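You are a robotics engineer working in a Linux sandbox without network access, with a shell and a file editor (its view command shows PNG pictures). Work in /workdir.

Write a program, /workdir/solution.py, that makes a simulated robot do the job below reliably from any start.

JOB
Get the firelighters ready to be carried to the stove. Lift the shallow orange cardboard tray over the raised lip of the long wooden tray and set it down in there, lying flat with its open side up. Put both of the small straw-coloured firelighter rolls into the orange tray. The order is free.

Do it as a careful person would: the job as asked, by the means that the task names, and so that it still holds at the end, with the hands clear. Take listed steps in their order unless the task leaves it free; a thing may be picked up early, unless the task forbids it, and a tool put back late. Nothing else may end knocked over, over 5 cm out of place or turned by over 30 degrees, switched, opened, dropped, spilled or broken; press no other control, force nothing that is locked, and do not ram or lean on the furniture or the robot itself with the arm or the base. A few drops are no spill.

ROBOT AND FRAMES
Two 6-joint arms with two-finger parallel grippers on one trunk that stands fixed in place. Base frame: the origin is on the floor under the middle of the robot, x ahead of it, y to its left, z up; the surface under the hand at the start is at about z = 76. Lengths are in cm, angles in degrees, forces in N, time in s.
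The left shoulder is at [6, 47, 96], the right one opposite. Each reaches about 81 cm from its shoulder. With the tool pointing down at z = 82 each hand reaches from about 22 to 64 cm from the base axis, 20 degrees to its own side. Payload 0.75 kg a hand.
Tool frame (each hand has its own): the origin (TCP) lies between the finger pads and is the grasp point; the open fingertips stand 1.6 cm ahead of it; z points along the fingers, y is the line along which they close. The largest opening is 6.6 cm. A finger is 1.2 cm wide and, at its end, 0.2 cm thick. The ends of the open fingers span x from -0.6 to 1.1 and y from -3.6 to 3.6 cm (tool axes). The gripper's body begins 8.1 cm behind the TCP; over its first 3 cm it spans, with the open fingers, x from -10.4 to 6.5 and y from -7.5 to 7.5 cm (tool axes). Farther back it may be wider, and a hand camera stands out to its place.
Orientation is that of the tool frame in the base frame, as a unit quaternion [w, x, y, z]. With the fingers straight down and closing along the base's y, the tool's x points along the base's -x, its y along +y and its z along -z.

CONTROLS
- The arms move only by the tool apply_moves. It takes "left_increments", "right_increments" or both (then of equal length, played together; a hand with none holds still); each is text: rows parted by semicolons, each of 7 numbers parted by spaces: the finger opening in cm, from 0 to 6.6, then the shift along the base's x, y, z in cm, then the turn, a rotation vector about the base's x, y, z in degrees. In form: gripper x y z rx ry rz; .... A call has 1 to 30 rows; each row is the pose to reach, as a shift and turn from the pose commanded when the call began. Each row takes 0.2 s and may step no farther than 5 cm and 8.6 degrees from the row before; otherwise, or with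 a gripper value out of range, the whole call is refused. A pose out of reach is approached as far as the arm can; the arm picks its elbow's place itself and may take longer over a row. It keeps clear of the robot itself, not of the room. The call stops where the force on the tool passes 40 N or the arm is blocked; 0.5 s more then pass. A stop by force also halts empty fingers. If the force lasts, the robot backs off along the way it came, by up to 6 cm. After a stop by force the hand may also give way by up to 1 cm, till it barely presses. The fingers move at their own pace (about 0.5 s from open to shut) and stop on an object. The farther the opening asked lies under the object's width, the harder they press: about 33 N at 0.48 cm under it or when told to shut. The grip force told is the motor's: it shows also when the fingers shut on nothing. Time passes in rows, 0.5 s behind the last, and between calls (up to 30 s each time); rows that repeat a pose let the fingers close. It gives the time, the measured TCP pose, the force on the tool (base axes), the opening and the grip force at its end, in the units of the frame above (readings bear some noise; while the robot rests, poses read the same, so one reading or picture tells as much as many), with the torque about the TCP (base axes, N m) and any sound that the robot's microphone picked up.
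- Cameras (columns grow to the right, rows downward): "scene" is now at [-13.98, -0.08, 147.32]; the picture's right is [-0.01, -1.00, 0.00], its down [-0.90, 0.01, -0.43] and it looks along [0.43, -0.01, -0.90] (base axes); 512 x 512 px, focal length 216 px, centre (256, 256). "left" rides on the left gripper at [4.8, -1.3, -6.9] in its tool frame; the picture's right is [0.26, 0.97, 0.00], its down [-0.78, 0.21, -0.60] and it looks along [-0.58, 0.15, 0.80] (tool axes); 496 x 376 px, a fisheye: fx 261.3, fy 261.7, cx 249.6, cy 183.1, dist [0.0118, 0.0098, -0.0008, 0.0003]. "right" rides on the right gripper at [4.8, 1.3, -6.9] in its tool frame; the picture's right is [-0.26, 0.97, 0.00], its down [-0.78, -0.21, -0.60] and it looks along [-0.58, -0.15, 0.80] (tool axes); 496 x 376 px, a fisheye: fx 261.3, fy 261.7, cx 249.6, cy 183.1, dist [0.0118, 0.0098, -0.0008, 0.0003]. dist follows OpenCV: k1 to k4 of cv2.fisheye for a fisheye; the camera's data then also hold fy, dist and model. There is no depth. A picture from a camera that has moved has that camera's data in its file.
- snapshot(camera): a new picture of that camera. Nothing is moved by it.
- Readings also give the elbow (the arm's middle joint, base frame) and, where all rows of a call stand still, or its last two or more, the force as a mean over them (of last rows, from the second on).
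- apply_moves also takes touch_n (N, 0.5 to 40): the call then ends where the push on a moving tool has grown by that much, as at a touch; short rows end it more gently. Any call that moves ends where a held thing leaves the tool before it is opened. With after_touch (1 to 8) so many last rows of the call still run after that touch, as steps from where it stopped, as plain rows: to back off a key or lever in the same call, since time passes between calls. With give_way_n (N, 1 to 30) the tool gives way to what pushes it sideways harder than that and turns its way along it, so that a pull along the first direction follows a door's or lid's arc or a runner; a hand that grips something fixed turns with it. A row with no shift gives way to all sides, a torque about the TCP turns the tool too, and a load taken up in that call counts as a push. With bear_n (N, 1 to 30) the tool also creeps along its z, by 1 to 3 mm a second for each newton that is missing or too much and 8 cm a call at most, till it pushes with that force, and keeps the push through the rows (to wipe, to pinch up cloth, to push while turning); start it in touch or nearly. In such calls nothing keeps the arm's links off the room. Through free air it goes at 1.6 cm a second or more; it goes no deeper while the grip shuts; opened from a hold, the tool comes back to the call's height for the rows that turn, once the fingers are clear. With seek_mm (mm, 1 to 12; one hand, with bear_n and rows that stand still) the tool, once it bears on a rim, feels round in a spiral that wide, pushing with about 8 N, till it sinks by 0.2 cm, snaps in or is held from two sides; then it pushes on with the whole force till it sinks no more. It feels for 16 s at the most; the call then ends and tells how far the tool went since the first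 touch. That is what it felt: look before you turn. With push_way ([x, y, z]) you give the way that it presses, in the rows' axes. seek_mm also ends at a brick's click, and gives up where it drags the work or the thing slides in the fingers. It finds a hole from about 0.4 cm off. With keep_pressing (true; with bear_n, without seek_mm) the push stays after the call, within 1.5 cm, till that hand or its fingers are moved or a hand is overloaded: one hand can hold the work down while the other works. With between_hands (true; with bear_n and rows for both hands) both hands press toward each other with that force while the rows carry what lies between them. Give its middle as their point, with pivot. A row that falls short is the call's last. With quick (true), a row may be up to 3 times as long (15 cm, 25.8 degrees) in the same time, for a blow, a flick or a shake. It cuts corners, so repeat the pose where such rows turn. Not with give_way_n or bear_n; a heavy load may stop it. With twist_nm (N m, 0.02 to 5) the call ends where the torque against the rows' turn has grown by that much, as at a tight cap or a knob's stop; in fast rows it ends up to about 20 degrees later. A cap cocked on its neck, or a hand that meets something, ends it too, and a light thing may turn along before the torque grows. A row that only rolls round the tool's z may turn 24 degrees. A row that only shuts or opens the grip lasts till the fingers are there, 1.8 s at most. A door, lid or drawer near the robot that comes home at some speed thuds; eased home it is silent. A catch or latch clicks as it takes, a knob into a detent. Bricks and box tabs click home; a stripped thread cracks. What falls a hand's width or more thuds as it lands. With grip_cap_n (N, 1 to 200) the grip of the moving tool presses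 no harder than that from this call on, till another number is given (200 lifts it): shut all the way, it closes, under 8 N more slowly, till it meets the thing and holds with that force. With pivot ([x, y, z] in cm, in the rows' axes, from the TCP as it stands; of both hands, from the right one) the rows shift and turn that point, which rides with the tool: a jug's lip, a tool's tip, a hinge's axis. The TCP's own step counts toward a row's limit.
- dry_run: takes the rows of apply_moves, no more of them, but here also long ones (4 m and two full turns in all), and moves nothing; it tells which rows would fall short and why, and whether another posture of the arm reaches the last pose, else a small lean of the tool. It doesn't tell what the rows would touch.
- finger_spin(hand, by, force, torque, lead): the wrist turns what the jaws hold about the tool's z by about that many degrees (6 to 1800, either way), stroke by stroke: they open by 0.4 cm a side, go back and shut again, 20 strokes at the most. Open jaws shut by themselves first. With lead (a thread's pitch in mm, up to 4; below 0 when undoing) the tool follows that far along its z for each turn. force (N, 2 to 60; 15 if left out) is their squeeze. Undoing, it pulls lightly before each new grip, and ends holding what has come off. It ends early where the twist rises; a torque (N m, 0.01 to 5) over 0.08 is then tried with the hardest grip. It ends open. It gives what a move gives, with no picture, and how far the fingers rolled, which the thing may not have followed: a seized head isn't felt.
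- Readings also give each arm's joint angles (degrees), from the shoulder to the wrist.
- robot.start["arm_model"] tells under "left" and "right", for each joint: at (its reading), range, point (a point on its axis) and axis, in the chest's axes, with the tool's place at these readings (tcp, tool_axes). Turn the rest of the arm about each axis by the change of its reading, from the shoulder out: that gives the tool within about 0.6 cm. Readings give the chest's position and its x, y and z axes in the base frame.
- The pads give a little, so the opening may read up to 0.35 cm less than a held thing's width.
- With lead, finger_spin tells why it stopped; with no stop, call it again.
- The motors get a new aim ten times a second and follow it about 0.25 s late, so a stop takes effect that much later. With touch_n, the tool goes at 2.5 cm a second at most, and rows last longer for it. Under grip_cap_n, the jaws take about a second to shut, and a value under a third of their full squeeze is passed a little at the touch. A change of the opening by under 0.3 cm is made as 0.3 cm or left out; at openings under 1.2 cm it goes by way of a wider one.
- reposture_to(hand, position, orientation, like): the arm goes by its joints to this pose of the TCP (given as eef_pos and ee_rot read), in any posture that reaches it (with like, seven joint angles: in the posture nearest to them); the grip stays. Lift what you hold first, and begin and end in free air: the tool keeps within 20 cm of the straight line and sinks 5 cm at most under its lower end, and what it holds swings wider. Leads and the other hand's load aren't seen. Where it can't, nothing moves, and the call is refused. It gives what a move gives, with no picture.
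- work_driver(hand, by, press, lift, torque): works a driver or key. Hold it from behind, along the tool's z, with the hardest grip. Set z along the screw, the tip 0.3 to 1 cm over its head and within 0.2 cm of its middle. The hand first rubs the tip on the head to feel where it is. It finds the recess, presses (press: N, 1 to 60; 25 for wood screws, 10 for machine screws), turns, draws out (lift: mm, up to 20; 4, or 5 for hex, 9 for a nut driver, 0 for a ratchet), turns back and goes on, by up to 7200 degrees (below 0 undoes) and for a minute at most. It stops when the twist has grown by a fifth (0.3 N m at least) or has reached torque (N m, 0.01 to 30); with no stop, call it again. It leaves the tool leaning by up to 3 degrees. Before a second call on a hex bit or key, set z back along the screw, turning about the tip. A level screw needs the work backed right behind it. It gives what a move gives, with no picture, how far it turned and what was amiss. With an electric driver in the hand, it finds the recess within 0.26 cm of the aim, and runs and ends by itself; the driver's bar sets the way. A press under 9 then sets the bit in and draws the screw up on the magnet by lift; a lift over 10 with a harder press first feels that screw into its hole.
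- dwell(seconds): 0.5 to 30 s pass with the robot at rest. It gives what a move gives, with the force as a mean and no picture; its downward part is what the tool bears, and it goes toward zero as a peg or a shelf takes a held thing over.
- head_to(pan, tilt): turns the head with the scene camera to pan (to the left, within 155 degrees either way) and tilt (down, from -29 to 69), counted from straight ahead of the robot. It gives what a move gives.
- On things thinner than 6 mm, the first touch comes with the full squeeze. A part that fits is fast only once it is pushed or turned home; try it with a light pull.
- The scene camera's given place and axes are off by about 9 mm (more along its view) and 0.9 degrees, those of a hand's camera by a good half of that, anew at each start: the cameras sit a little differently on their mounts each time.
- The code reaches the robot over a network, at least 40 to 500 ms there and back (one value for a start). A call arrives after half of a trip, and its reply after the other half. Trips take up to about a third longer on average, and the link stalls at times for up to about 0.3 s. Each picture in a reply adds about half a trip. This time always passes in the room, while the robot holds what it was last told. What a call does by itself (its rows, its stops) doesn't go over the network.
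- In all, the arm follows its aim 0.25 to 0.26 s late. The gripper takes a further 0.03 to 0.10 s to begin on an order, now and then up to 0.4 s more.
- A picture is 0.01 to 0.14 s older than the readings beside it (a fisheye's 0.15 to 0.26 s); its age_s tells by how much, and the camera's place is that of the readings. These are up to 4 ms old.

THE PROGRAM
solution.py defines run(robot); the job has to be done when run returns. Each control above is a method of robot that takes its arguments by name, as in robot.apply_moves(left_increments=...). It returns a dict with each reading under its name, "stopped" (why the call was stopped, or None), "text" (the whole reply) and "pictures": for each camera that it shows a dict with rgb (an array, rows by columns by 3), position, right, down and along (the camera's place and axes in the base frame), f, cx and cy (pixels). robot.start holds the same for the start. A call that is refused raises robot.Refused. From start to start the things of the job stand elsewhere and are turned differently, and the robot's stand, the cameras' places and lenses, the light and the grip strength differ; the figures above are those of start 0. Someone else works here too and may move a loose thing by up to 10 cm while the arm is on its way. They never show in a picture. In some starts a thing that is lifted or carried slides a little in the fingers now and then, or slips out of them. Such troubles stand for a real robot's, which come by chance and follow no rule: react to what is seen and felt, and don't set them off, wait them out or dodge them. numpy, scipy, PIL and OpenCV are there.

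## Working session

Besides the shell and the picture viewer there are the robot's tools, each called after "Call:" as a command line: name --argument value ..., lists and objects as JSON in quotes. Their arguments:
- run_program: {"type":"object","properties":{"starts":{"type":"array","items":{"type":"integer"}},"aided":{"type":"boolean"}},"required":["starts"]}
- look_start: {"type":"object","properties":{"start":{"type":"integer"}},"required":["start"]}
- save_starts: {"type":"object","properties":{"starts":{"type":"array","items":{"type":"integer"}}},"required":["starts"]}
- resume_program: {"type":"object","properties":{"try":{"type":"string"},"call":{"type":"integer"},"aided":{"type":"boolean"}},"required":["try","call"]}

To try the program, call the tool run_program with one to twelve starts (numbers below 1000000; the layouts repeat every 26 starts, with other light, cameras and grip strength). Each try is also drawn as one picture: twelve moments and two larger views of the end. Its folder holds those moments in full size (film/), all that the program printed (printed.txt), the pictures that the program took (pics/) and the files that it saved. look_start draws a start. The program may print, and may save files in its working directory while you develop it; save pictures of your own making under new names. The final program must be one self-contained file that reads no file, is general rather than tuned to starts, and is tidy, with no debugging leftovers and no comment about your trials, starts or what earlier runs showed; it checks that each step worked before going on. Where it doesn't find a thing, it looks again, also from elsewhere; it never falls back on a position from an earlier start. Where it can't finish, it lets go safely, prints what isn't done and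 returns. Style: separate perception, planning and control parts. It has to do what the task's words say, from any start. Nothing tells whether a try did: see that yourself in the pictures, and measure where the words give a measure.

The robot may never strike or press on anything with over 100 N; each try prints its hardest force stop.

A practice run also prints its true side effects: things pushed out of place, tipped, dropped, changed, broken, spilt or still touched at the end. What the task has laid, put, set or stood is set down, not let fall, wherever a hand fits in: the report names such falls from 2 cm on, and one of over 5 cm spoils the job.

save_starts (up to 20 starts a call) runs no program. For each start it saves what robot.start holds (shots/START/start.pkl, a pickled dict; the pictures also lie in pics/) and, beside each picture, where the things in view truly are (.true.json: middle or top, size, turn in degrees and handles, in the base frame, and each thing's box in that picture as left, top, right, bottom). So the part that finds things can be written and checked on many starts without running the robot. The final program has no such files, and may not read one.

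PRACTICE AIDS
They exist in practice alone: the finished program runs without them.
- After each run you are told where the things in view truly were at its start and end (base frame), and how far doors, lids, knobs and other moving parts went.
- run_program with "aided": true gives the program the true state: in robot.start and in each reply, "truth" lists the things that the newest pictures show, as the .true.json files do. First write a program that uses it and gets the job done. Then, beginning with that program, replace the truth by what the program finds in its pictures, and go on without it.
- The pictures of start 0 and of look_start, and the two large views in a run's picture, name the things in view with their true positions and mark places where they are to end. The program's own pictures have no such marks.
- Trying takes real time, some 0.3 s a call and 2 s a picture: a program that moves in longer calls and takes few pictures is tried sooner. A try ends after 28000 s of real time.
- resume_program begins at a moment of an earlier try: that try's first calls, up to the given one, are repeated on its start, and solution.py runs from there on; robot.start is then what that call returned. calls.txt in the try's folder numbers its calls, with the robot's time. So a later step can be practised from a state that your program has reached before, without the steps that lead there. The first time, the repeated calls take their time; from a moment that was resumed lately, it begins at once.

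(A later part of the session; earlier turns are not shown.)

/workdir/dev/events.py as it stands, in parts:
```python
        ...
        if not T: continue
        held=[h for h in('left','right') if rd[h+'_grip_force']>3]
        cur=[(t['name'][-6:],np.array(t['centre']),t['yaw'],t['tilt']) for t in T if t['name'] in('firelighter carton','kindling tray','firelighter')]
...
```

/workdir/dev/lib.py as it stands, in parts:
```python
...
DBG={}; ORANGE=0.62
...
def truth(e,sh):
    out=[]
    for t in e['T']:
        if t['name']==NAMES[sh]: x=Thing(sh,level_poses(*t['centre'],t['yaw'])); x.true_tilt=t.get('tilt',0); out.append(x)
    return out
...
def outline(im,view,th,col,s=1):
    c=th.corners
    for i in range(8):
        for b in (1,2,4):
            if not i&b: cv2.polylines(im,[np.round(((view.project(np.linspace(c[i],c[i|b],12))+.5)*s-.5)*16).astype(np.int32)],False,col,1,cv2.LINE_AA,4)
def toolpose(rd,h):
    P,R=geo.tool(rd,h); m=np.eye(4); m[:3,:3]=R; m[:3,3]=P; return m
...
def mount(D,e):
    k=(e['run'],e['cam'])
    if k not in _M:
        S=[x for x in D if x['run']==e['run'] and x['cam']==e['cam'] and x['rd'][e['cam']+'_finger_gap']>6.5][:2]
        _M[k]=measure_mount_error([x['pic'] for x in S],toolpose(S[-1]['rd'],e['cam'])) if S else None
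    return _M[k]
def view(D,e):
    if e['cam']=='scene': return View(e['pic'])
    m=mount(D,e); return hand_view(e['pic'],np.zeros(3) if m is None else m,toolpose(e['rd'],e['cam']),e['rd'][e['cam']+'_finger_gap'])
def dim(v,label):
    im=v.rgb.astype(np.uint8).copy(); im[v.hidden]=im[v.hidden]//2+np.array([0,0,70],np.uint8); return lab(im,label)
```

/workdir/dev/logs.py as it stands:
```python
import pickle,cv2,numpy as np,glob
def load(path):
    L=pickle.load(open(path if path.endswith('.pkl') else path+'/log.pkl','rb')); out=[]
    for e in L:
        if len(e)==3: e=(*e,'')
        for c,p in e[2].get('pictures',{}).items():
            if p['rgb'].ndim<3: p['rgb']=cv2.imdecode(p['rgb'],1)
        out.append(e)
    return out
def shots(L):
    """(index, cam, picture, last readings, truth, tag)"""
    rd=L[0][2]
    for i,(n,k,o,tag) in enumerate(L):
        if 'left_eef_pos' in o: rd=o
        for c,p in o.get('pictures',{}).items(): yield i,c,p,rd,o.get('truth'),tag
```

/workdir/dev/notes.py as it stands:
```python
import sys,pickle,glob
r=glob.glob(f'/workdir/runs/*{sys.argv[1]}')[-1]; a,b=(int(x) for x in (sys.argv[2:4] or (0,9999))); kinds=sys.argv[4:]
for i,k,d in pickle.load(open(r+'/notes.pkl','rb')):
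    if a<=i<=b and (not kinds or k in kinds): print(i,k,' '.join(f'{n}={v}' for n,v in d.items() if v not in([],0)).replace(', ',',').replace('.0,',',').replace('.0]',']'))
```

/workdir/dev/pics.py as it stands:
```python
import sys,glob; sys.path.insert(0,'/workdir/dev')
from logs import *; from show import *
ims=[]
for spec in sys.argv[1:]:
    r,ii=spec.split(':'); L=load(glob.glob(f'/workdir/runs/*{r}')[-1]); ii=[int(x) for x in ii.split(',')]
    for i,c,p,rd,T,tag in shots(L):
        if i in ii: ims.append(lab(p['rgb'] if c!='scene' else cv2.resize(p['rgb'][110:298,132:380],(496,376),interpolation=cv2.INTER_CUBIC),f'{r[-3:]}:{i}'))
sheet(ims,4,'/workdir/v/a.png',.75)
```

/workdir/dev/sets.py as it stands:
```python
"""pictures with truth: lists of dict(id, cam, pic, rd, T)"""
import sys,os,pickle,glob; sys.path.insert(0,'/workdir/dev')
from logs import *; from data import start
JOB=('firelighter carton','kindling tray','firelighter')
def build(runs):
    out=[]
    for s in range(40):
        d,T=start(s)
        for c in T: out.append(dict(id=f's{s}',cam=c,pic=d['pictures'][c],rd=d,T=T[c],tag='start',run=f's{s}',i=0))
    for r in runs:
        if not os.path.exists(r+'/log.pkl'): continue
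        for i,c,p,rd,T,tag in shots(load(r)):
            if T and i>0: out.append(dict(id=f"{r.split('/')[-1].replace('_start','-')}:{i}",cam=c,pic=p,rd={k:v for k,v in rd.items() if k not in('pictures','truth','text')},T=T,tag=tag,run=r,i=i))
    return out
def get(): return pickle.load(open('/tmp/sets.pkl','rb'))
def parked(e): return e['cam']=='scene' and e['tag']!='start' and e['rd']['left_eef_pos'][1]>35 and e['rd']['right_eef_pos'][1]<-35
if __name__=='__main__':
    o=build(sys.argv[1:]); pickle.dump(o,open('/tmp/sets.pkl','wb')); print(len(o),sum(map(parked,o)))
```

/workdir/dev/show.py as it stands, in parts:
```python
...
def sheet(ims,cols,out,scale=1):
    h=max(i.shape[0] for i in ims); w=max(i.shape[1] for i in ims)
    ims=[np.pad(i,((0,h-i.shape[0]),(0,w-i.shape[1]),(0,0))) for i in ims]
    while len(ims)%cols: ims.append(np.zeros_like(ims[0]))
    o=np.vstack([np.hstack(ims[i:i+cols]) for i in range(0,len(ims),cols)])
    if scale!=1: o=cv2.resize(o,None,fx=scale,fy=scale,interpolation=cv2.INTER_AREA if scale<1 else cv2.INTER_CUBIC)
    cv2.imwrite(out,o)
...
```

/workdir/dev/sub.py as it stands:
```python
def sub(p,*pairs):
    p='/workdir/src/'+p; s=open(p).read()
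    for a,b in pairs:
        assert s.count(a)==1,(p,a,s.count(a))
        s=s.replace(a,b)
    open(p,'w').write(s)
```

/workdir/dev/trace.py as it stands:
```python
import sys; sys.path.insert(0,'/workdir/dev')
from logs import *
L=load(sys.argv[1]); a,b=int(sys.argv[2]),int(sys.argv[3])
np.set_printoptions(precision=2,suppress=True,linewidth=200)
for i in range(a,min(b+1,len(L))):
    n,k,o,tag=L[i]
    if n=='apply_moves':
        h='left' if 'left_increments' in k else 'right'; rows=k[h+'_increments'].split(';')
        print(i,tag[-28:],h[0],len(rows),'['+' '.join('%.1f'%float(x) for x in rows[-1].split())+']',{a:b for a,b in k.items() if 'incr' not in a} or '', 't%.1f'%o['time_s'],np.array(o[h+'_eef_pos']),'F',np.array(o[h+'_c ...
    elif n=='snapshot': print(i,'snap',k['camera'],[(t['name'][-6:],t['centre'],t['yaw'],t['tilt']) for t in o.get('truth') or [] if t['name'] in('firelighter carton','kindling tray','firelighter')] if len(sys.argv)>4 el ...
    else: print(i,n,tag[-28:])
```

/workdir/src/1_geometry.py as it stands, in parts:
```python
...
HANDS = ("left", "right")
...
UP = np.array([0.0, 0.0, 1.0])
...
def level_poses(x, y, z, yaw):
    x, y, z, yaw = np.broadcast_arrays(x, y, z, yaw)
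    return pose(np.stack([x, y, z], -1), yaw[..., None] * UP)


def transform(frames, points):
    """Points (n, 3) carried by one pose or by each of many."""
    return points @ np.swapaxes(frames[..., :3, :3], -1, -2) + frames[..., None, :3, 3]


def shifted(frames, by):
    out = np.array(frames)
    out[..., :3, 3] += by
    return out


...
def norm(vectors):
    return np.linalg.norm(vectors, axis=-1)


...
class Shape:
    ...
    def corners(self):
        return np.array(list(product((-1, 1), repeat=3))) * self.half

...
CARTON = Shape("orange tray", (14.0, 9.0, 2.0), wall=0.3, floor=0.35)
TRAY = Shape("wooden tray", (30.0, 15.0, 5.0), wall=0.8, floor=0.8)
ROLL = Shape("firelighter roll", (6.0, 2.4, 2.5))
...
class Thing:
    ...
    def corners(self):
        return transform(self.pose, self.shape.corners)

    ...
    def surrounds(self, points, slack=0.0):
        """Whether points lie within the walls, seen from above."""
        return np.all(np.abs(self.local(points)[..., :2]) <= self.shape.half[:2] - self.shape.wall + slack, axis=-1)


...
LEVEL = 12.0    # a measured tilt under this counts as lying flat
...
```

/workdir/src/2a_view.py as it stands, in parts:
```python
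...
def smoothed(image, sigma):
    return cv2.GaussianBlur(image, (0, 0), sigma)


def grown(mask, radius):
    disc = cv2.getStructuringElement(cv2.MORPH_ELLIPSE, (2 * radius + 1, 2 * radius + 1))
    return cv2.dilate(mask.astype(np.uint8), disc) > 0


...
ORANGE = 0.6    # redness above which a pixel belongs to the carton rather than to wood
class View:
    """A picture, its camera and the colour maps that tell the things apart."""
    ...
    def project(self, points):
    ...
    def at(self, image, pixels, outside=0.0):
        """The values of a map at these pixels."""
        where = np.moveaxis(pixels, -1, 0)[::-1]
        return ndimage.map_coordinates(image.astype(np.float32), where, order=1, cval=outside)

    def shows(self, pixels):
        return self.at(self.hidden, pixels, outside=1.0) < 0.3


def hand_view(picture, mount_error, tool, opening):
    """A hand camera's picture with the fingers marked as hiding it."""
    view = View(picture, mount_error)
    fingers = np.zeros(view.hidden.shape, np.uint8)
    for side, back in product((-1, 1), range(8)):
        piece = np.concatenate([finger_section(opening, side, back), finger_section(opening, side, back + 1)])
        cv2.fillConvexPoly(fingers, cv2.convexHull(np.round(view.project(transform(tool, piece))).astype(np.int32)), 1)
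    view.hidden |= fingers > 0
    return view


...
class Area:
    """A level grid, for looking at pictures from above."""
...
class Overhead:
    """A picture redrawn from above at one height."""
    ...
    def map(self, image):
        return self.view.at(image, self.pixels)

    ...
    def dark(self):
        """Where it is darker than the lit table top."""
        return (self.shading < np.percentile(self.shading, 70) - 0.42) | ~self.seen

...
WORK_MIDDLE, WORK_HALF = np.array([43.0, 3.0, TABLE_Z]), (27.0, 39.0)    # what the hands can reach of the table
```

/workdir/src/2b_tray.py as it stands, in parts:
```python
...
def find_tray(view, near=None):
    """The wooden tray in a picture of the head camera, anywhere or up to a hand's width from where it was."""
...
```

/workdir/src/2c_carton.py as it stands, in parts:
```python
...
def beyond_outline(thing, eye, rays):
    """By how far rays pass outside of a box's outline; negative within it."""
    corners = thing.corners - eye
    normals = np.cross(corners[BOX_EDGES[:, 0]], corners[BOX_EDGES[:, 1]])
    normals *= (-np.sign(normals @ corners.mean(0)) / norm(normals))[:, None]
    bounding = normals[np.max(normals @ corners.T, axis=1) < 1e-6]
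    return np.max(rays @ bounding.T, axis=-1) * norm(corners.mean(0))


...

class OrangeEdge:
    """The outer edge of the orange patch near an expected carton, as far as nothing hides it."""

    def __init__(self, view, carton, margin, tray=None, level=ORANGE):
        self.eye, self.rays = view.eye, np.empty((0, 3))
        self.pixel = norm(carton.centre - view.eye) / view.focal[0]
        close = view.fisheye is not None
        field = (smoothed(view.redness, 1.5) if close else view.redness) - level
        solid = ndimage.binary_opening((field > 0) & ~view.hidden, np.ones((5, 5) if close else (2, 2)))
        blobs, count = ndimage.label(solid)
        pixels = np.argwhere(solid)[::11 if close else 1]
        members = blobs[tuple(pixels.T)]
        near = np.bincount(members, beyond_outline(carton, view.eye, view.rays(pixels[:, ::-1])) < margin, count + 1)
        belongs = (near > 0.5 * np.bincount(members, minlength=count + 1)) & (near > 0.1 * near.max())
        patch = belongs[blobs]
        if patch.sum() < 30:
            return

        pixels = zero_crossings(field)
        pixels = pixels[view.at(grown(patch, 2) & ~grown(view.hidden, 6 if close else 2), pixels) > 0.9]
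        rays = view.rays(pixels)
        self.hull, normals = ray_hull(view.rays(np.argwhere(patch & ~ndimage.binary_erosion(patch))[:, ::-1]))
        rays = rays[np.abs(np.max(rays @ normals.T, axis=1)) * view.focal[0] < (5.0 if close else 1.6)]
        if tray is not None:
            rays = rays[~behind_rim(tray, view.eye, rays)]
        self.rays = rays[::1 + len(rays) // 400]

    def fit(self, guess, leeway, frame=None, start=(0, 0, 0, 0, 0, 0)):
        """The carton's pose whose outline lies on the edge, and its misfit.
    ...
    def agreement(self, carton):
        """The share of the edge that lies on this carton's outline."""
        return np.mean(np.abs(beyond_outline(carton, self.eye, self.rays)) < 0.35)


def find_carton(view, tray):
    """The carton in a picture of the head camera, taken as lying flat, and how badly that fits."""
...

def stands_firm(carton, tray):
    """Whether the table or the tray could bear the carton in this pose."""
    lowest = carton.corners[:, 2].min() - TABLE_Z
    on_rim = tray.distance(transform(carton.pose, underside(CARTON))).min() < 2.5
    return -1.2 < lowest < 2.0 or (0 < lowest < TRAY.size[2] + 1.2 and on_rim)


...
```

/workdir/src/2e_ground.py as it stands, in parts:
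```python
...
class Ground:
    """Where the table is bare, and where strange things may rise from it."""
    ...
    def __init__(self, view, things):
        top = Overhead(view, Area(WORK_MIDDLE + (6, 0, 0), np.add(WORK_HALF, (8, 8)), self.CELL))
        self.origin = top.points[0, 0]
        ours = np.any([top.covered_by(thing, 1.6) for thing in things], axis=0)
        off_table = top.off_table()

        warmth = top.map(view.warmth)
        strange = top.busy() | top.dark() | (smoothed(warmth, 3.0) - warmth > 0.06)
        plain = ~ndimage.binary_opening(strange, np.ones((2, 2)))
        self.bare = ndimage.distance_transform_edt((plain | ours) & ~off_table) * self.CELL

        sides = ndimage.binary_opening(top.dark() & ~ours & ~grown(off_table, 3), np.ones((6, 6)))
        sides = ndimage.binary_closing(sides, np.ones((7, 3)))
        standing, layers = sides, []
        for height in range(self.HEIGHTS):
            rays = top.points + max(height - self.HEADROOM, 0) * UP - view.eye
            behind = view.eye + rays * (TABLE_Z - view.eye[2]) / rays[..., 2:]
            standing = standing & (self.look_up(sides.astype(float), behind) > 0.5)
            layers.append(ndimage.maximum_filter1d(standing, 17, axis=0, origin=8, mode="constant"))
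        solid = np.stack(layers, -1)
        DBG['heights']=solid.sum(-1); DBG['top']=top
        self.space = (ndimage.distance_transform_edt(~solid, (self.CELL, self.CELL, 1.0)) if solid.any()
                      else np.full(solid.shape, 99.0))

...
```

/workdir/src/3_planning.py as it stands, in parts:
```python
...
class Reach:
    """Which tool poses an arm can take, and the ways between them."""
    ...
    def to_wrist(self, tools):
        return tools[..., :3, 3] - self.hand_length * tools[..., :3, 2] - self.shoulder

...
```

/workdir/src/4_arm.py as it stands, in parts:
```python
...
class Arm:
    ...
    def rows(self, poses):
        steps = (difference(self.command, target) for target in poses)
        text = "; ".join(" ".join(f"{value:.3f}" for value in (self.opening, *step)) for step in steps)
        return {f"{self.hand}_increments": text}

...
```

View /workdir/v/a.png

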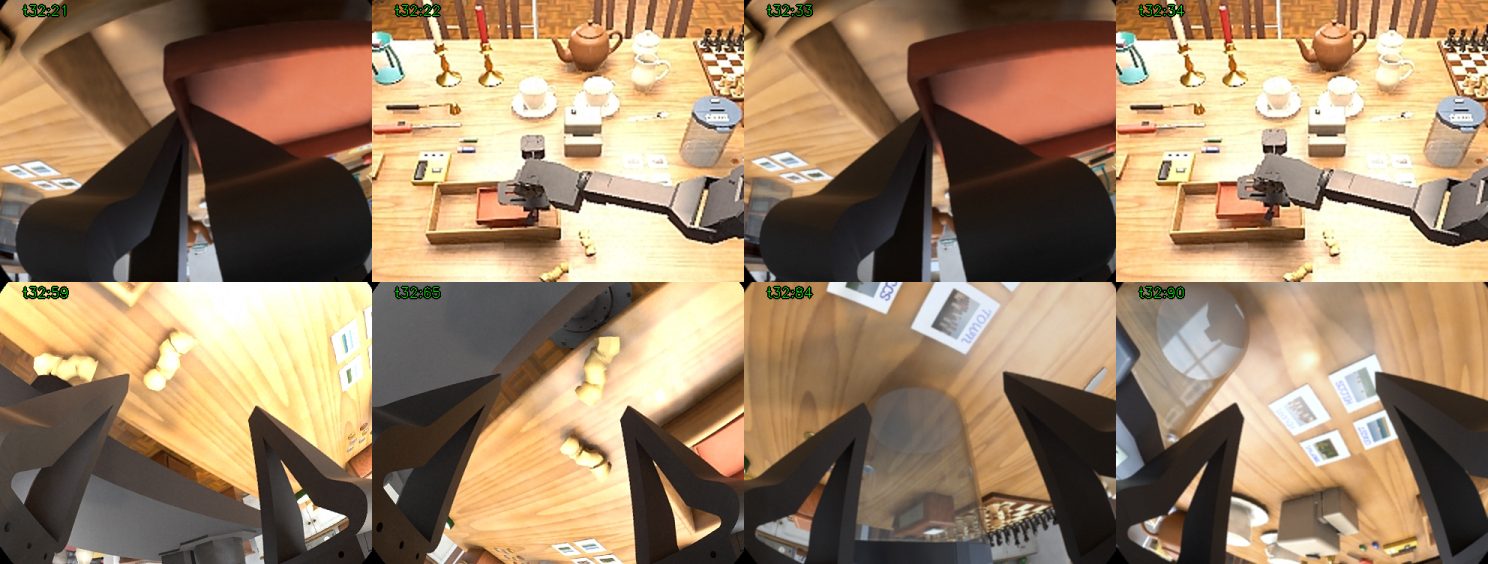

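```bash
cd /workdir/dev && cat > t_fric.py <<'E'
from lib import *
from logs import *
X=[]
for r in sorted(glob.glob('/workdir/runs/0[01][0789]*')):
    L=load(r); st=L[0][2]; RE={h:Reach(st['arm_model'][h],np.array(st['chest position'])) for h in HANDS}
    for i,(n,k,o,tag) in enumerate(L):
        if n!='apply_moves': continue
        h='left' if 'left_increments' in k else 'right'; t=toolpose(o,h)
        if t[2,3]<80: continue
        X.append((RE[h].span-norm(RE[h].to_wrist(t)),RE[h].span-norm(RE[h].to_wrist(shifted(t,(87-t[2,3])*UP))),norm(o[h+'_contact_force'])))
    if r.endswith('010_start32'):
        for i,c,p,rd,T,tag in shots(L):
            j=[t['centre'] for t in T or [] if t['name']=='money jar lid']
            if j and 78<i<94: print(i,j)
X=np.array(X)
for a,b in zip([0,1,1.5,2,2.5,3,4,5,7,10,15],[1,1.5,2,2.5,3,4,5,7,10,15,50]):
    m=(X[:,0]>=a)&(X[:,0]<b)
    if m.any(): print(a,b,m.sum(),np.percentile(X[m,2],[50,90,100]))
E
python t_fric.py; cd ..; python dev/notes.py 010_start2 60 100 | cut -c1-250; python dev/trace.py runs/010_start2 84 98 | cut -c1-200; python dev/pics.py 010_start2:73,85,87,89,93,95,97,98
```

```text
79 [[59.9, -37.0, 89.8]]
81 [[59.9, -37.0, 89.8]]
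84 [[59.9, -37.0, 89.8]]
87 [[59.9, -37.0, 89.8]]
90 [[61.1, -37.9, 89.8]]
93 [[61.1, -37.9, 89.8]]
0 1 19 [16.23 32.36 34.83]
1 1.5 5 [16.2  34.18 35.19]
1.5 2 12 [10.58 31.73 38.05]
2 2.5 24 [17.79 31.28 35.35]
2.5 3 26 [ 9.2  30.94 34.79]
3 4 39 [ 9.51 27.67 32.84]
4 5 57 [10.16 27.61 29.25]
5 7 121 [10.38 24.62 28.6 ]
7 10 144 [14.8  22.86 26.14]
10 15 153 [ 9.61 20.41 24.15]
15 50 217 [11.66 13.68 19.66]
63 load offset=[-0.5,-0.6] load=([47.9,14.5,86.7],179,1) grasp=[-1.1,0,0.5] rise=0.23
63 carton offset=[-0.5,-0.6] seen=([50.2,12.1,78.1],92,1) was=([49.3,11.6,77.8],90,0) fit=[0.9,1,1]
63 over offset=[0.4,-0] v=[2.2,0.6,-8.3,1.2,0.5,2.7]
65 load offset=[0.4,-0] load=([48.6,14.8,81.2],-178,1) grasp=[-1.2,0,0.5] rise=0.25
65 carton offset=[0.4,-0] seen=([49.3,11.8,77.9],92,0) was=([49.3,11.6,77.8],92,0) fit=[0.1,1,0]
65 over offset=[0.4,0.2] v=[0.6,-0,-2.8,1.1,0.5,0.1]
67 load offset=[0.4,0.2] load=([49.3,14.2,81.7],-178,0) grasp=[-1.2,0,0.5] rise=0.25
67 carton offset=[0.4,0.2] seen=([49.3,11.5,78.2],92,1) was=([49.3,11.6,77.8],92,0) fit=[0.3,1,1]
67 over offset=[0.3,0.1] v=[-0.1,0.2,-3.3,0.5,0,-0.5]
69 lowered offset=[0.3,0.1] v=0.2
73 carton offset=[0.3,0.1] seen=([48.3,11.2,78.1],92,3) was=([49.3,11.6,77.8],92,0) fit=[1.2,1,3]
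73 inspect offset=[-0.7,-0.3] tray=([48.1,11.3,78.5],-90,0) carton=([49.3,11.6,77.8],92,0) packed=[([50,14.4,78.4],178,0)] loose=[([36.4,14.8,77.2],90,0)] f=[([50,14.4],[1,0.33,6.89,2.13,1,1,1])]
75 survey offset=[-0.7,-0.3] tray=([48.1,11.2,78.5],-90,0) carton=([48.4,11.6,77.8],91,0) packed=[([49.2,14.4,78.4],177,0)] loose=[([36.4,14.8,77.2],90,0)] tsc=[0.8,0.65] cc=[1.5,42.6] spots=[(1,[36,15])]
75 plan offset=[-0.7,-0.3] hand=left thing=firelighter roll at=([36.4,14.8,77.2],90,0) to=([48.4,9,78.4],91,0) into=orange tray cost=4.0 opening=4.2 lean=9
78 roll offset=[-0.7,-0.3] seen=([36.7,14.6,77.2],93,0) was=([36.4,14.8,77.2],90,0) f=[([36.7,14.6],[1,0.2,6.87,2.02,1,1,1])]
80 roll offset=[-0.3,-0.5] seen=([36.5,15.3,77.2],92,0) was=([36.4,14.8,77.2],93,0) f=[([36.5,15.3],[1,0.19,6.99,2.36,1,1,1])]
80 aim offset=[-0.3,-0] v=[0.3,0.1,0.4,-0.5,-0.3,-1.5]
81 settled offset=[-0.3,-0] v=0.2
85 load offset=[-0.3,-0] load=([48.3,9.1,86.3],91,0) grasp=[-0.3,0.3,1.2] rise=0.1
85 carton offset=[-0.3,-0] seen=([49,12.4,77.7],92,2) was=([48.4,11.6,77.8],91,0) fit=[2.7,1,2]
85 over offset=[0.4,0.8] v=[0.9,0.7,-7.9,-0.1,-0.4,1.9]
87 load offset=[0.4,0.8] load=([48.5,9.7,81.5],92,1) grasp=[-1.2,0.3,1.2] rise=0.16
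87 carton offset=[0.4,0.8] seen=([48.2,14.3,77.5],93,2) was=([48.4,11.6,77.8],92,0) fit=[1.3,1,2]
87 over offset=[0.2,3.4] v=[-0.1,2,-3.1,0.5,-0.2,0.9]
89 load offset=[0.2,3.4] load=([48.1,9.5,79.4],93,2) grasp=[-1.2,0.3,1.2] rise=0.08
89 carton offset=[0.2,3.4] seen=([48.7,8.7,77.9],93,2) was=([48.4,11.6,77.8],93,0) fit=[0.6,1,2]
93 load offset=[0.2,3.4] load=([49.4,5.6,86.5],3,2) grasp=[-1.4,0.3,1.2] rise=0.22
93 carton offset=[0.2,3.4] seen=([48.1,7.5,82.5],126,79) was=([48.7,8.7,77.8],93,0) fit=[36.3,0.6,5,10.2,1,79]
93 over offset=[0.2,3.4] v=[-0.7,-0.7,-7.6,78.3,1.8,7.3]
95 load offset=[0.2,3.4] load=([49.2,6.2,85.5],5,23) grasp=[-1.3,0.3,1.2] rise=0.22
95 carton offset=[0.2,3.4] seen=([49.1,5.2,83.5],120,80) was=([48.1,7.5,82.5],126,79) fit=[41.1,0.8,66,10.8,0.9,80]
95 over offset=[1.3,1.1] v=[-0.3,-2.4,-5.8,52.8,-25,-20.8]
97 load offset=[1.3,1.1] load=([48.2,8.3,85.6],5,24) grasp=[-1.3,0.3,1.2] rise=0.2
84 move/bring/carry l 8 [0.0 12.0 -5.5 0.0 0.1 0.4 -0.8]  t127.0 [47.74  8.86 87.57] F [-20.   18.6  -3.4] gap 2.32 8.8 
85 snap left 
86 move/bring/line_up/come_down l 5 [0.0 0.7 0.8 -5.3 -0.0 0.0 1.9]  t128.7 [48.65  9.3  82.74] F [ 4.7 -4.9  5.7] gap 2.32 8.7 
87 snap left 
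88 move/bring/line_up/come_down l 4 [0.0 -0.1 2.0 0.2 0.5 -0.2 0.9]  t130.3 [48.15 11.75 80.58] F [ 19.7 -18.   -5.1] gap 2.32 8.9 
89 snap left 
90 snap scene 
91 move/bring/carry/rise l 4 [0.0 0.0 0.0 5.2 -0.0 -0.0 -0.0]  t132.6 [48.07 11.9  85.4 ] F [-3.4  3.1 -9.3] gap 2.32 8.6 
92 move/bring/carry l 14 [0.0 -0.2 -2.4 0.0 2.5 -1.8 -90.1]  t136.0 [48.18  9.17 87.7 ] F [-7.6  5.4  1.5] gap 2.32 9.2 
93 snap left 
94 move/bring/line_up/come_down l 12 [0.0 -0.5 -0.9 -2.4 78.6 0.4 10.7]  t138.0 [48.07  9.2  86.71] F [-8.1  8.5  1.4] gap 2.32 9.1 
95 snap left 
96 move/bring/line_up/come_down l 10 [0.0 -0.0 -2.3 -0.8 52.5 -26.3 -18.1]  t139.4 [48.12  9.   86.74] F [ 0.8 -0.1  1.2] gap 2.32 9.1 
97 snap left 
98 move/grip l 1 [3.6 0.0 0.0 0.0 0.0 0.0 0.0]  t140.6 [48.05  9.06 86.7 ] F [-4.9  7.4  0.5] gap 3.61 0.1 
```

View /workdir/v/a.png

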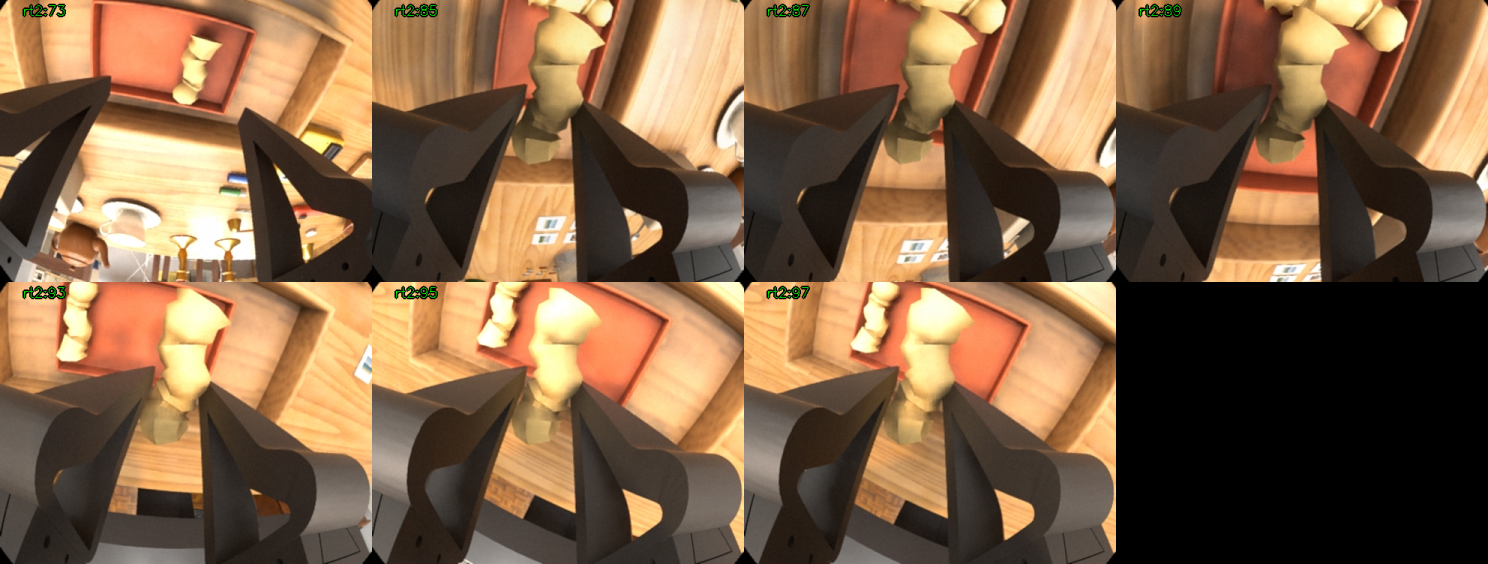

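```bash
cd /workdir/dev && python sets.py $(cd ..; ls -d $PWD/runs/00[5-9]* $PWD/runs/010*) && cat > t_edge.py <<'E'
from lib import *
D=get(); ims=[]; byid={e['id']:e for e in D if e['cam']!='scene'}
for w in ['010-2:85','010-2:87','010-2:89','010-2:93']:
    e=byid[w]; v=view(D,e); t=truth(e,CARTON)[0]; tr=truth(e,TRAY)[0]
    edge=OrangeEdge(v,t,5.,tr); c,m=edge.fit(t,np.array([3,3,.6,4,4,12])); print(w,c.centre-t.centre,m)
    im=dim(v,w); outline(im,v,c,(255,0,0))
    for p in v.project(v.eye+edge.rays*50): cv2.circle(im,tuple(np.round(p).astype(int)),2,(0,255,0),-1)
    ims.append(im)
for w in ['010-32:87','010-10:4','010-1:4','010-4:4']:
    e=[e for e in D if e['id']==w and e['cam']=='scene'][0]; v=View(e['pic']); tr=find_tray(v); c,_=find_carton(v,tr); g=Ground(v,[tr,c]); top=DBG['top']
    im=np.stack([top.map(v.rgb[...,k]) for k in range(3)],-1).astype(np.uint8)[...,::-1]; h=DBG['heights']
    col=cv2.applyColorMap((h*9).astype(np.uint8),cv2.COLORMAP_TURBO); im=np.where((h>0)[...,None],im//2+col//2,im)
    for t in e['T']:
        if t['name'] in('money jar lid','slide viewer'): p=(np.array(t['centre'])-g.origin)[:2]/.5; im=np.ascontiguousarray(im); cv2.circle(im,(int(p[1]),int(p[0])),11,(0,0,255),1); print(w,t['name'],t['centre'],t.get('size'),h[int(p[0])-8:int(p[0])+8,int(p[1])-8:int(p[1])+8].max())
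    ims.append(cv2.resize(np.ascontiguousarray(im[::-1,::-1]),None,fx=2.6,fy=2.6))
sheet(ims,4,'/workdir/v/a.png',.85)
E
python t_edge.py
```

```text
1166 145
010-2:85 [-0.31  0.14 -0.15] 2.5657451238215585
010-2:87 [-0.45  2.76 -0.32] 1.4384633882602442
010-2:89 [-0.12 -0.2   0.  ] 0.18485642531558658
010-2:93 [-0.79  0.05 -1.06] 35.12842189831399
010-32:87 money jar lid [59.9, -37.0, 89.8] None 8
010-10:4 money jar lid [64.9, -27.0, 89.8] None 0
010-1:4 money jar lid [59.9, -32.0, 89.8] None 13
010-4:4 money jar lid [64.9, -37.0, 89.8] None 8
```

View /workdir/v/a.png

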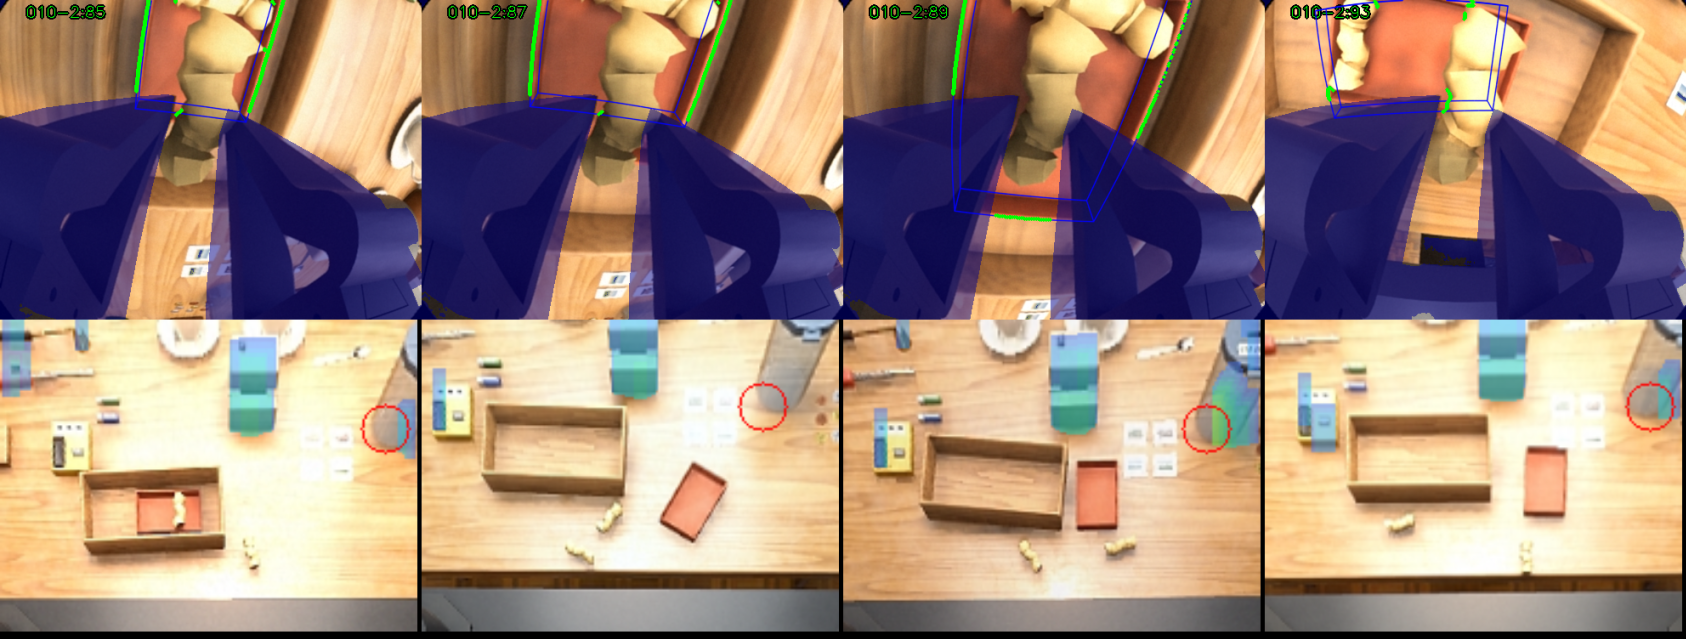

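```bash
cd /workdir/dev && cat > t_jar.py <<'E'
from lib import *
D=get(); ims=[]; seen=set()
for e in D:
    if e['cam']!='scene' or not parked(e): continue
    k=e['run'].split('start')[-1]
    if k in seen: continue
    seen.add(k); v=View(e['pic']); top = Overhead(v, Area(WORK_MIDDLE + (6, 0, 0), np.add(WORK_HALF, (8, 8)), .5))
    im=np.stack([top.map(v.rgb[...,k]) for k in range(3)],-1).astype(np.uint8)[...,::-1]
    red=top.map(np.log(smoothed(v.rgb[...,0],.5)+30)); w=top.map(v.warmth)
    m=(red<np.percentile(red,70)-.17)&(w<np.median(w)-.03)
    m=ndimage.binary_opening(m|top.dark(),np.ones((6,6))); d=ndimage.binary_opening(top.dark(),np.ones((6,6)))
    im=np.where(d[...,None],im//2+np.array([120,0,0],np.uint8),np.where(m[...,None],im//2+np.array([0,120,0],np.uint8),im))
    ims.append(lab(cv2.resize(np.ascontiguousarray(im[::-1,::-1,::-1]),None,fx=1.5,fy=1.5),k))
sheet(ims,5,'/workdir/v/a.png')
E
python t_jar.py
```

```text
(no output)
```

View /workdir/v/a.png

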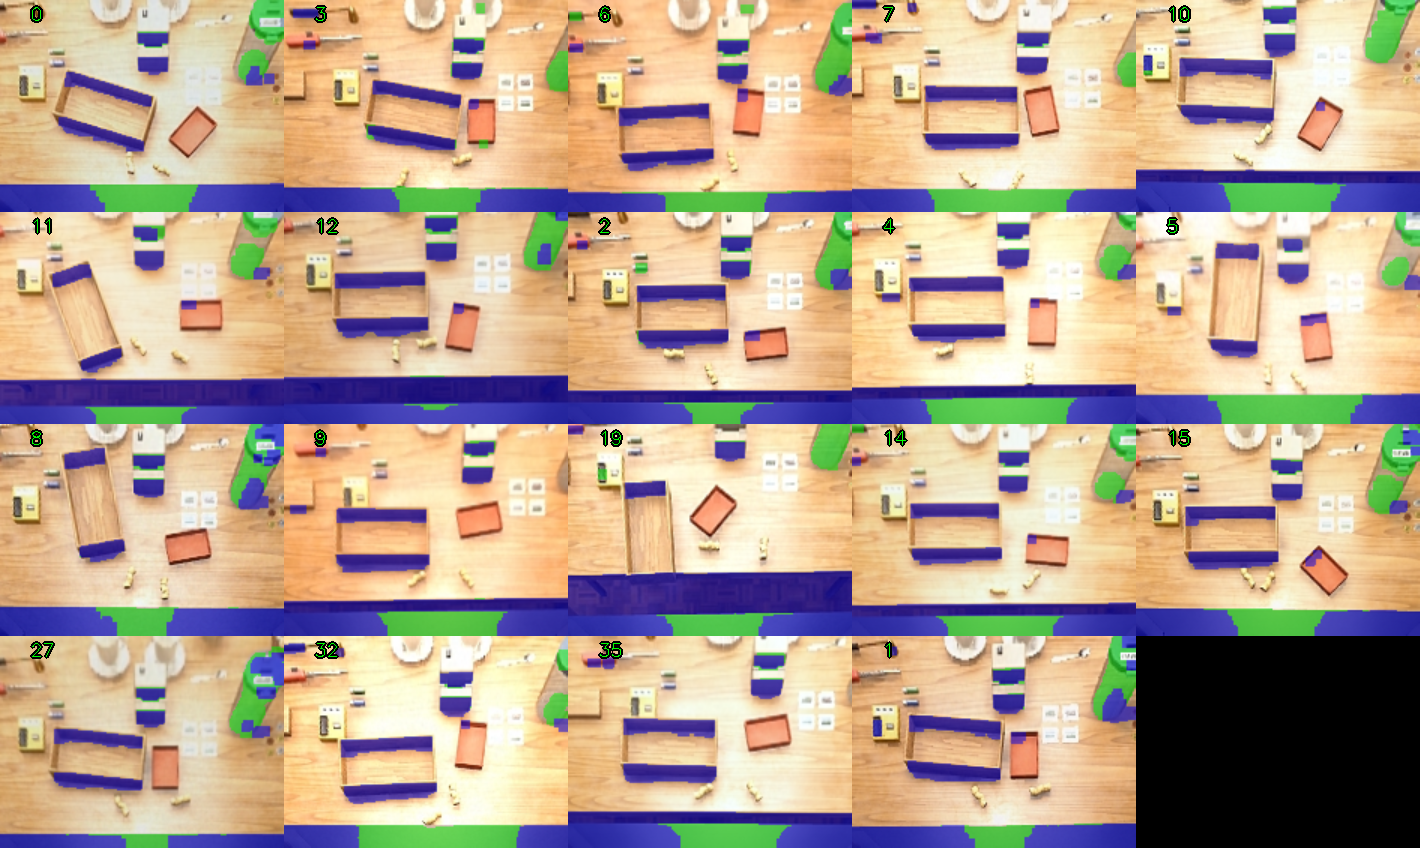

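```bash
cd /workdir && PYTHONPATH=dev python - <<'E'
from sub import sub
sub('2a_view.py',('''        """Where it is darker than the lit table top."""
        return (self.shading < np.percentile(self.shading, 70) - 0.42) | ~self.seen''',
'''        """Where it is much darker than the lit table top, or a little darker and greyer, as behind clear plastic."""
        red, warmth = np.log(self.map(self.view.rgb[..., 0]) + 30), self.map(self.view.warmth)
        grey = (red < np.percentile(red, 70) - 0.17) & (warmth < np.median(warmth) - 0.03)
        return (self.shading < np.percentile(self.shading, 70) - 0.42) | grey | ~self.seen'''),
('''    def shows(self, pixels):
        return self.at(self.hidden, pixels, outside=1.0) < 0.3
''','''    def shows(self, pixels):
        return self.at(self.hidden, pixels, outside=1.0) < 0.3

    def silhouette(self, points):
        """The mask of a convex body, given by points on it."""
        mask = np.zeros(self.hidden.shape, np.uint8)
        cv2.fillConvexPoly(mask, cv2.convexHull(np.round(self.project(points)).astype(np.int32)), 1)
        return mask > 0
'''),
('''    fingers = np.zeros(view.hidden.shape, np.uint8)
''',''),
('''        cv2.fillConvexPoly(fingers, cv2.convexHull(np.round(view.project(transform(tool, piece))).astype(np.int32)), 1)
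    view.hidden |= fingers > 0
''','''        view.hidden |= view.silhouette(transform(tool, piece))
'''))
sub('2e_ground.py',('np.ones((7, 3)))','np.ones((19, 3)))'))
sub('2c_carton.py',('''    bounding = normals[np.max(normals @ corners.T, axis=1) < 1e-6]
    return np.max(rays @ bounding.T, axis=-1) * norm''','''    bounding = normals[np.max(normals @ corners.T, axis=1) < 1e-6]
    return np.max(rays @ bounding.T, axis=-1, initial=-1.0) * norm'''),
('tray=None, level=ORANGE):','tray=None, level=ORANGE, held_roll=None):'),
('''        blobs, count = ndimage.label(solid)
''','''        covered = np.zeros_like(solid)
        if held_roll is not None:
            ring = np.array([(0, np.cos(angle), np.sin(angle)) for angle in np.linspace(0, 2 * np.pi, 12)]) * 1.75
            covered = view.silhouette(transform(held_roll.pose, np.concatenate([ring + (x, 0, 0) for x in (-3.8, 0, 3.8)])))
        blobs, count = ndimage.label(solid | covered)
'''),
('(near > 0.1 * near.max())\n        patch = belongs[blobs]','(near > SHARE * near.max())\n        patch = belongs[blobs] & solid'),
('~grown(view.hidden, 6 if close else 2), pixels)','~grown(view.hidden, 6 if close else 2) & ~covered, pixels)'),
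('''def stands_firm(''','''def carton_under_roll(view, guess, tray, roll):
    """The carton near this guess, lying flat, as far as a held roll lets it be seen; None if it is not there."""
    edge = OrangeEdge(view, guess, 5.0, tray if tray.surrounds(guess.centre) else None, held_roll=roll)
    if len(edge.rays) < 40:
        return None
    leeway = 1.0 if guess.measured else 3.0
    carton, misfit = edge.fit(guess, np.array([leeway, leeway, 0.6, 4, 4, 12]))
    DBG['sight']=[round(misfit,1),round(edge.agreement(carton),2),round(carton.tilt)]
    return carton if edge.agreement(carton) > 0.7 and carton.tilt < LEVEL else None


def stands_firm('''),
('class OrangeEdge:','SHARE=0.1\nclass OrangeEdge:'))
E
cd dev; cat > t_under.py <<'E'
from lib import *
import lib,pickle
D=get(); ims=[]; rng=np.random.default_rng(0); rows=[]
for e in D:
    if e['cam']=='scene' or e['rd'][e['cam']+'_grip_force']<3 or e['rd'][e['cam']+'_finger_gap']<1.5 or not truth(e,CARTON) or not truth(e,TRAY) or not truth(e,ROLL): continue
    tp=toolpose(e['rd'],e['cam']); t=truth(e,CARTON)[0]; tr=truth(e,TRAY)[0]
    if norm((tp[:3,3]-t.centre)[:2])>7: continue
    r=min(truth(e,ROLL),key=lambda r:norm(r.centre-tp[:3,3])); ax=tp[:3,0]*(1,1,0); ax/=norm(ax)
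    c=transform(tp,np.array([[.25,0,.8]]))[0]; c+=ax*((r.centre-c)@ax); roll=Thing(ROLL,level_poses(*c,np.degrees(np.arctan2(ax[1],ax[0]))))
    v=view(D,e); g=Thing(CARTON,shifted(t.pose,[*rng.normal(0,1,2),0])); s=e['id']+' z%.0f'%tp[2,3]; res=[]
    for sh,ro in((.1,None),(.1,roll),(.02,roll)):
        lib.SHARE=sh; DBG['sight']=[99,0,0]; c=carton_under_roll(v,g,tr,ro); res.append(DBG['sight'][0])
        s+=' | %s %s'%(DBG['sight'][:2],None if c is None else np.round((c.centre-t.centre)[:2],1))
    rows.append(res)
    if max(res)>3 or e['id'][:6]=='010-2:':
        print(s.replace('np.float64',''))
        edge=OrangeEdge(v,g,5.,tr,held_roll=roll); im=dim(v,e['id'])
        if c is not None: outline(im,v,c,(255,0,0))
        for p in v.project(v.eye+edge.rays*50): cv2.circle(im,tuple(np.round(p).astype(int)),2,(0,255,0),-1)
        ims.append(im)
print(len(rows),np.percentile(rows,[50,90,100],0).T); sheet(ims[-16:],4,'/workdir/v/a.png',.75)
E
python t_under.py; cd ..; python dev/events.py runs/010_start{4,10} | cut -c1-200
```

```text
005-7:50 z80 | [(6.8), (0.9)] [-4.2 -1.1] | [(1.1), (1.0)] [-0.3 -0.7] | [(1.1), (1.0)] [-0.3 -0.7]
006-2:91 z87 | [(3.9), (0.94)] [-0.2  2. ] | [(2.0), (0.98)] [-0.2 -0.7] | [(2.0), (0.98)] [-0.2 -0.7]
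007-3:120 z102 | [(5.1), (0.94)] [ 0.1 -1.4] | [(1.5), (1.0)] [ 0.  -1.5] | [(1.5), (1.0)] [ 0.  -1.5]
007-3:122 z82 | [(6.1), (0.91)] [-1.4  0.3] | [(2.7), (0.97)] [-1.3  0.3] | [(2.7), (0.97)] [-1.3  0.3]
007-3:124 z82 | [(4.5), (0.95)] [-0.8  0.2] | [(4.5), (0.95)] [-0.8  0.2] | [(4.5), (0.95)] [-0.8  0.2]
008-4:141 z88 | [(5.8), (0.94)] [-0.3 -0.2] | [(0.8), (1.0)] [-0.3 -0.2] | [(0.8), (1.0)] [-0.3 -0.2]
008-4:143 z82 | [(3.1), (0.98)] [-0.1 -0.1] | [(0.6), (1.0)] [-0.1 -0.2] | [(0.6), (1.0)] [-0.1 -0.2]
010-1:44 z88 | [(17.3), (0.83)] [ 0.1 -0.7] | [(0.5), (1.0)] [ 0.1 -0.7] | [(0.5), (1.0)] [ 0.1 -0.7]
010-1:66 z83 | [(0.5), (1.0)] [-0.2 -0.7] | [(0.5), (1.0)] [-0.2 -0.7] | [(40.3), (0.81)] [-0.3 -0.5]
010-10:56 z87 | [(17.8), (0.91)] [-2.4 -0.9] | [(3.9), (0.97)] [-0.7 -1.1] | [(3.9), (0.97)] [-0.7 -1.1]
010-10:58 z82 | [(4.9), (0.99)] [-1.5 -1. ] | [(5.0), (1.0)] [-1.5 -1.2] | [(5.0), (1.0)] [-1.5 -1.2]
010-10:75 z87 | [(23.4), (0.76)] [-0.6 -0.9] | [(2.3), (0.99)] [-0.6 -1. ] | [(3.2), (0.98)] [-0.6 -1.1]
010-2:63 z87 | [(0.9), (1.0)] [ 0.  -0.7] | [(1.1), (1.0)] [-0.  -0.7] | [(1.1), (1.0)] [-0.  -0.7]
010-2:65 z82 | [(0.2), (1.0)] [ 0.  -0.5] | [(0.2), (1.0)] [ 0.  -0.5] | [(0.2), (1.0)] [ 0.  -0.5]
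010-2:67 z82 | [(0.6), (1.0)] [-0.1 -0.5] | [(0.6), (1.0)] [-0.1 -0.5] | [(0.6), (1.0)] [-0.1 -0.5]
010-2:85 z88 | [(2.7), (0.98)] [-0.3  0.1] | [(2.1), (0.97)] [-0.3 -0.2] | [(2.1), (0.97)] [-0.3 -0.2]
010-2:87 z83 | [(1.4), (0.99)] [-0.5  2.8] | [(0.9), (0.99)] [-0.3  0.1] | [(0.9), (0.99)] [-0.3  0.1]
010-2:89 z81 | [(0.2), (1.0)] [-0.1 -0.2] | [(0.2), (1.0)] [-0.1 -0.2] | [(0.2), (1.0)] [-0.1 -0.2]
010-2:93 z88 | [(22.1), (0.74)] [-0.1  3.6] | [99, 0] None | [(5.9), (1.0)] [-1.  -1.1]
010-2:95 z87 | [(18.8), (0.82)] [ 0.7 -1.5] | [(6.1), (0.95)] [ 0.7 -1.5] | [(6.1), (0.95)] [ 0.7 -1.5]
010-2:97 z87 | [(3.0), (0.97)] [ 0.3 -0.9] | [(2.7), (0.97)] [ 0.2 -0.9] | [(2.7), (0.97)] [ 0.2 -0.9]
104 [[ 0.7   4.32 23.4 ]
 [ 0.5   1.97 99.  ]
 [ 0.55  2.   40.3 ]]
== runs/010_start4
   21 inhand carton was [-0.1 -6.8  1.3  0.2  0.6] now [-0.1 -6.7  0.5  0.2  0.1] gap 0.28 z 78.2 at [33.5  1.4 77.1]
   31 moved carton (array([33.4,  1.3, 77. ]), -88.0, 0) -> (array([31.3,  3.5, 77. ]), -89.0, 0) hands [32.7  8.  81.6] [ 24.1 -38.2 103.3]
   58 moved carton (array([49.1, 12.9, 78.4]), 87.0, 5) -> (array([48.5, 13.1, 77.8]), 88.0, 0) hands [48.  14.6 88.3] [ 23.9 -38.3 103.4]
   73 inhand ighter was None now [ 0.2  0.   0.8 -0.1  1.1] gap 2.32 z 87.9 at [49.4 16.7 87. ]
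   80 moved ighter (array([48.6, 15.4, 82. ]), 177.0, 11) -> (array([48.3, 15.8, 78.5]), 178.0, 0) hands [46.3 14.4 88.9] [ 23.9 -38.3 103.4]
   120 moved ighter (array([32.9, -1.5, 80.4]), -66.0, 2) -> (array([32.4, -1.1, 77.3]), -66.0, 0) hands [ 23.9  38.  104.4] [ 24.1 -38.  103.4]
   145 moved ighter (array([48. , 10. , 81.7]), -1.0, 4) -> (array([48.1, 10.4, 78.5]), -2.0, 0) hands [46.3 14.5 89.1] [ 23.9 -38.2 103.5]
== runs/010_start10
   9 moved carton (array([39.5, -8.3, 77. ]), -30.0, 0) -> (array([ 32.7, -13.4,  77. ]), -29.0, 0) hands [ 24.   37.8 103.2] [ 45.  -11.2  81.2]
   56 inhand ighter was None now [ 0.6  0.2  0.5 -0.   0.9] gap 2.32 z 87.2 at [49.7 23.8 86.7]
   63 moved ighter (array([49.9, 23.6, 81.8]), 177.0, 9) -> (array([49.8, 23.8, 78.5]), 178.0, 0) hands [47.6 22.  89. ] [ 24.  -37.9 103.7]
   83 moved ighter (array([49.6, 17.7, 81.3]), -1.0, 2) -> (array([49.7, 18. , 78.5]), -1.0, 0) hands [47.7 21.9 88.9] [ 24.  -37.9 103.7]
```

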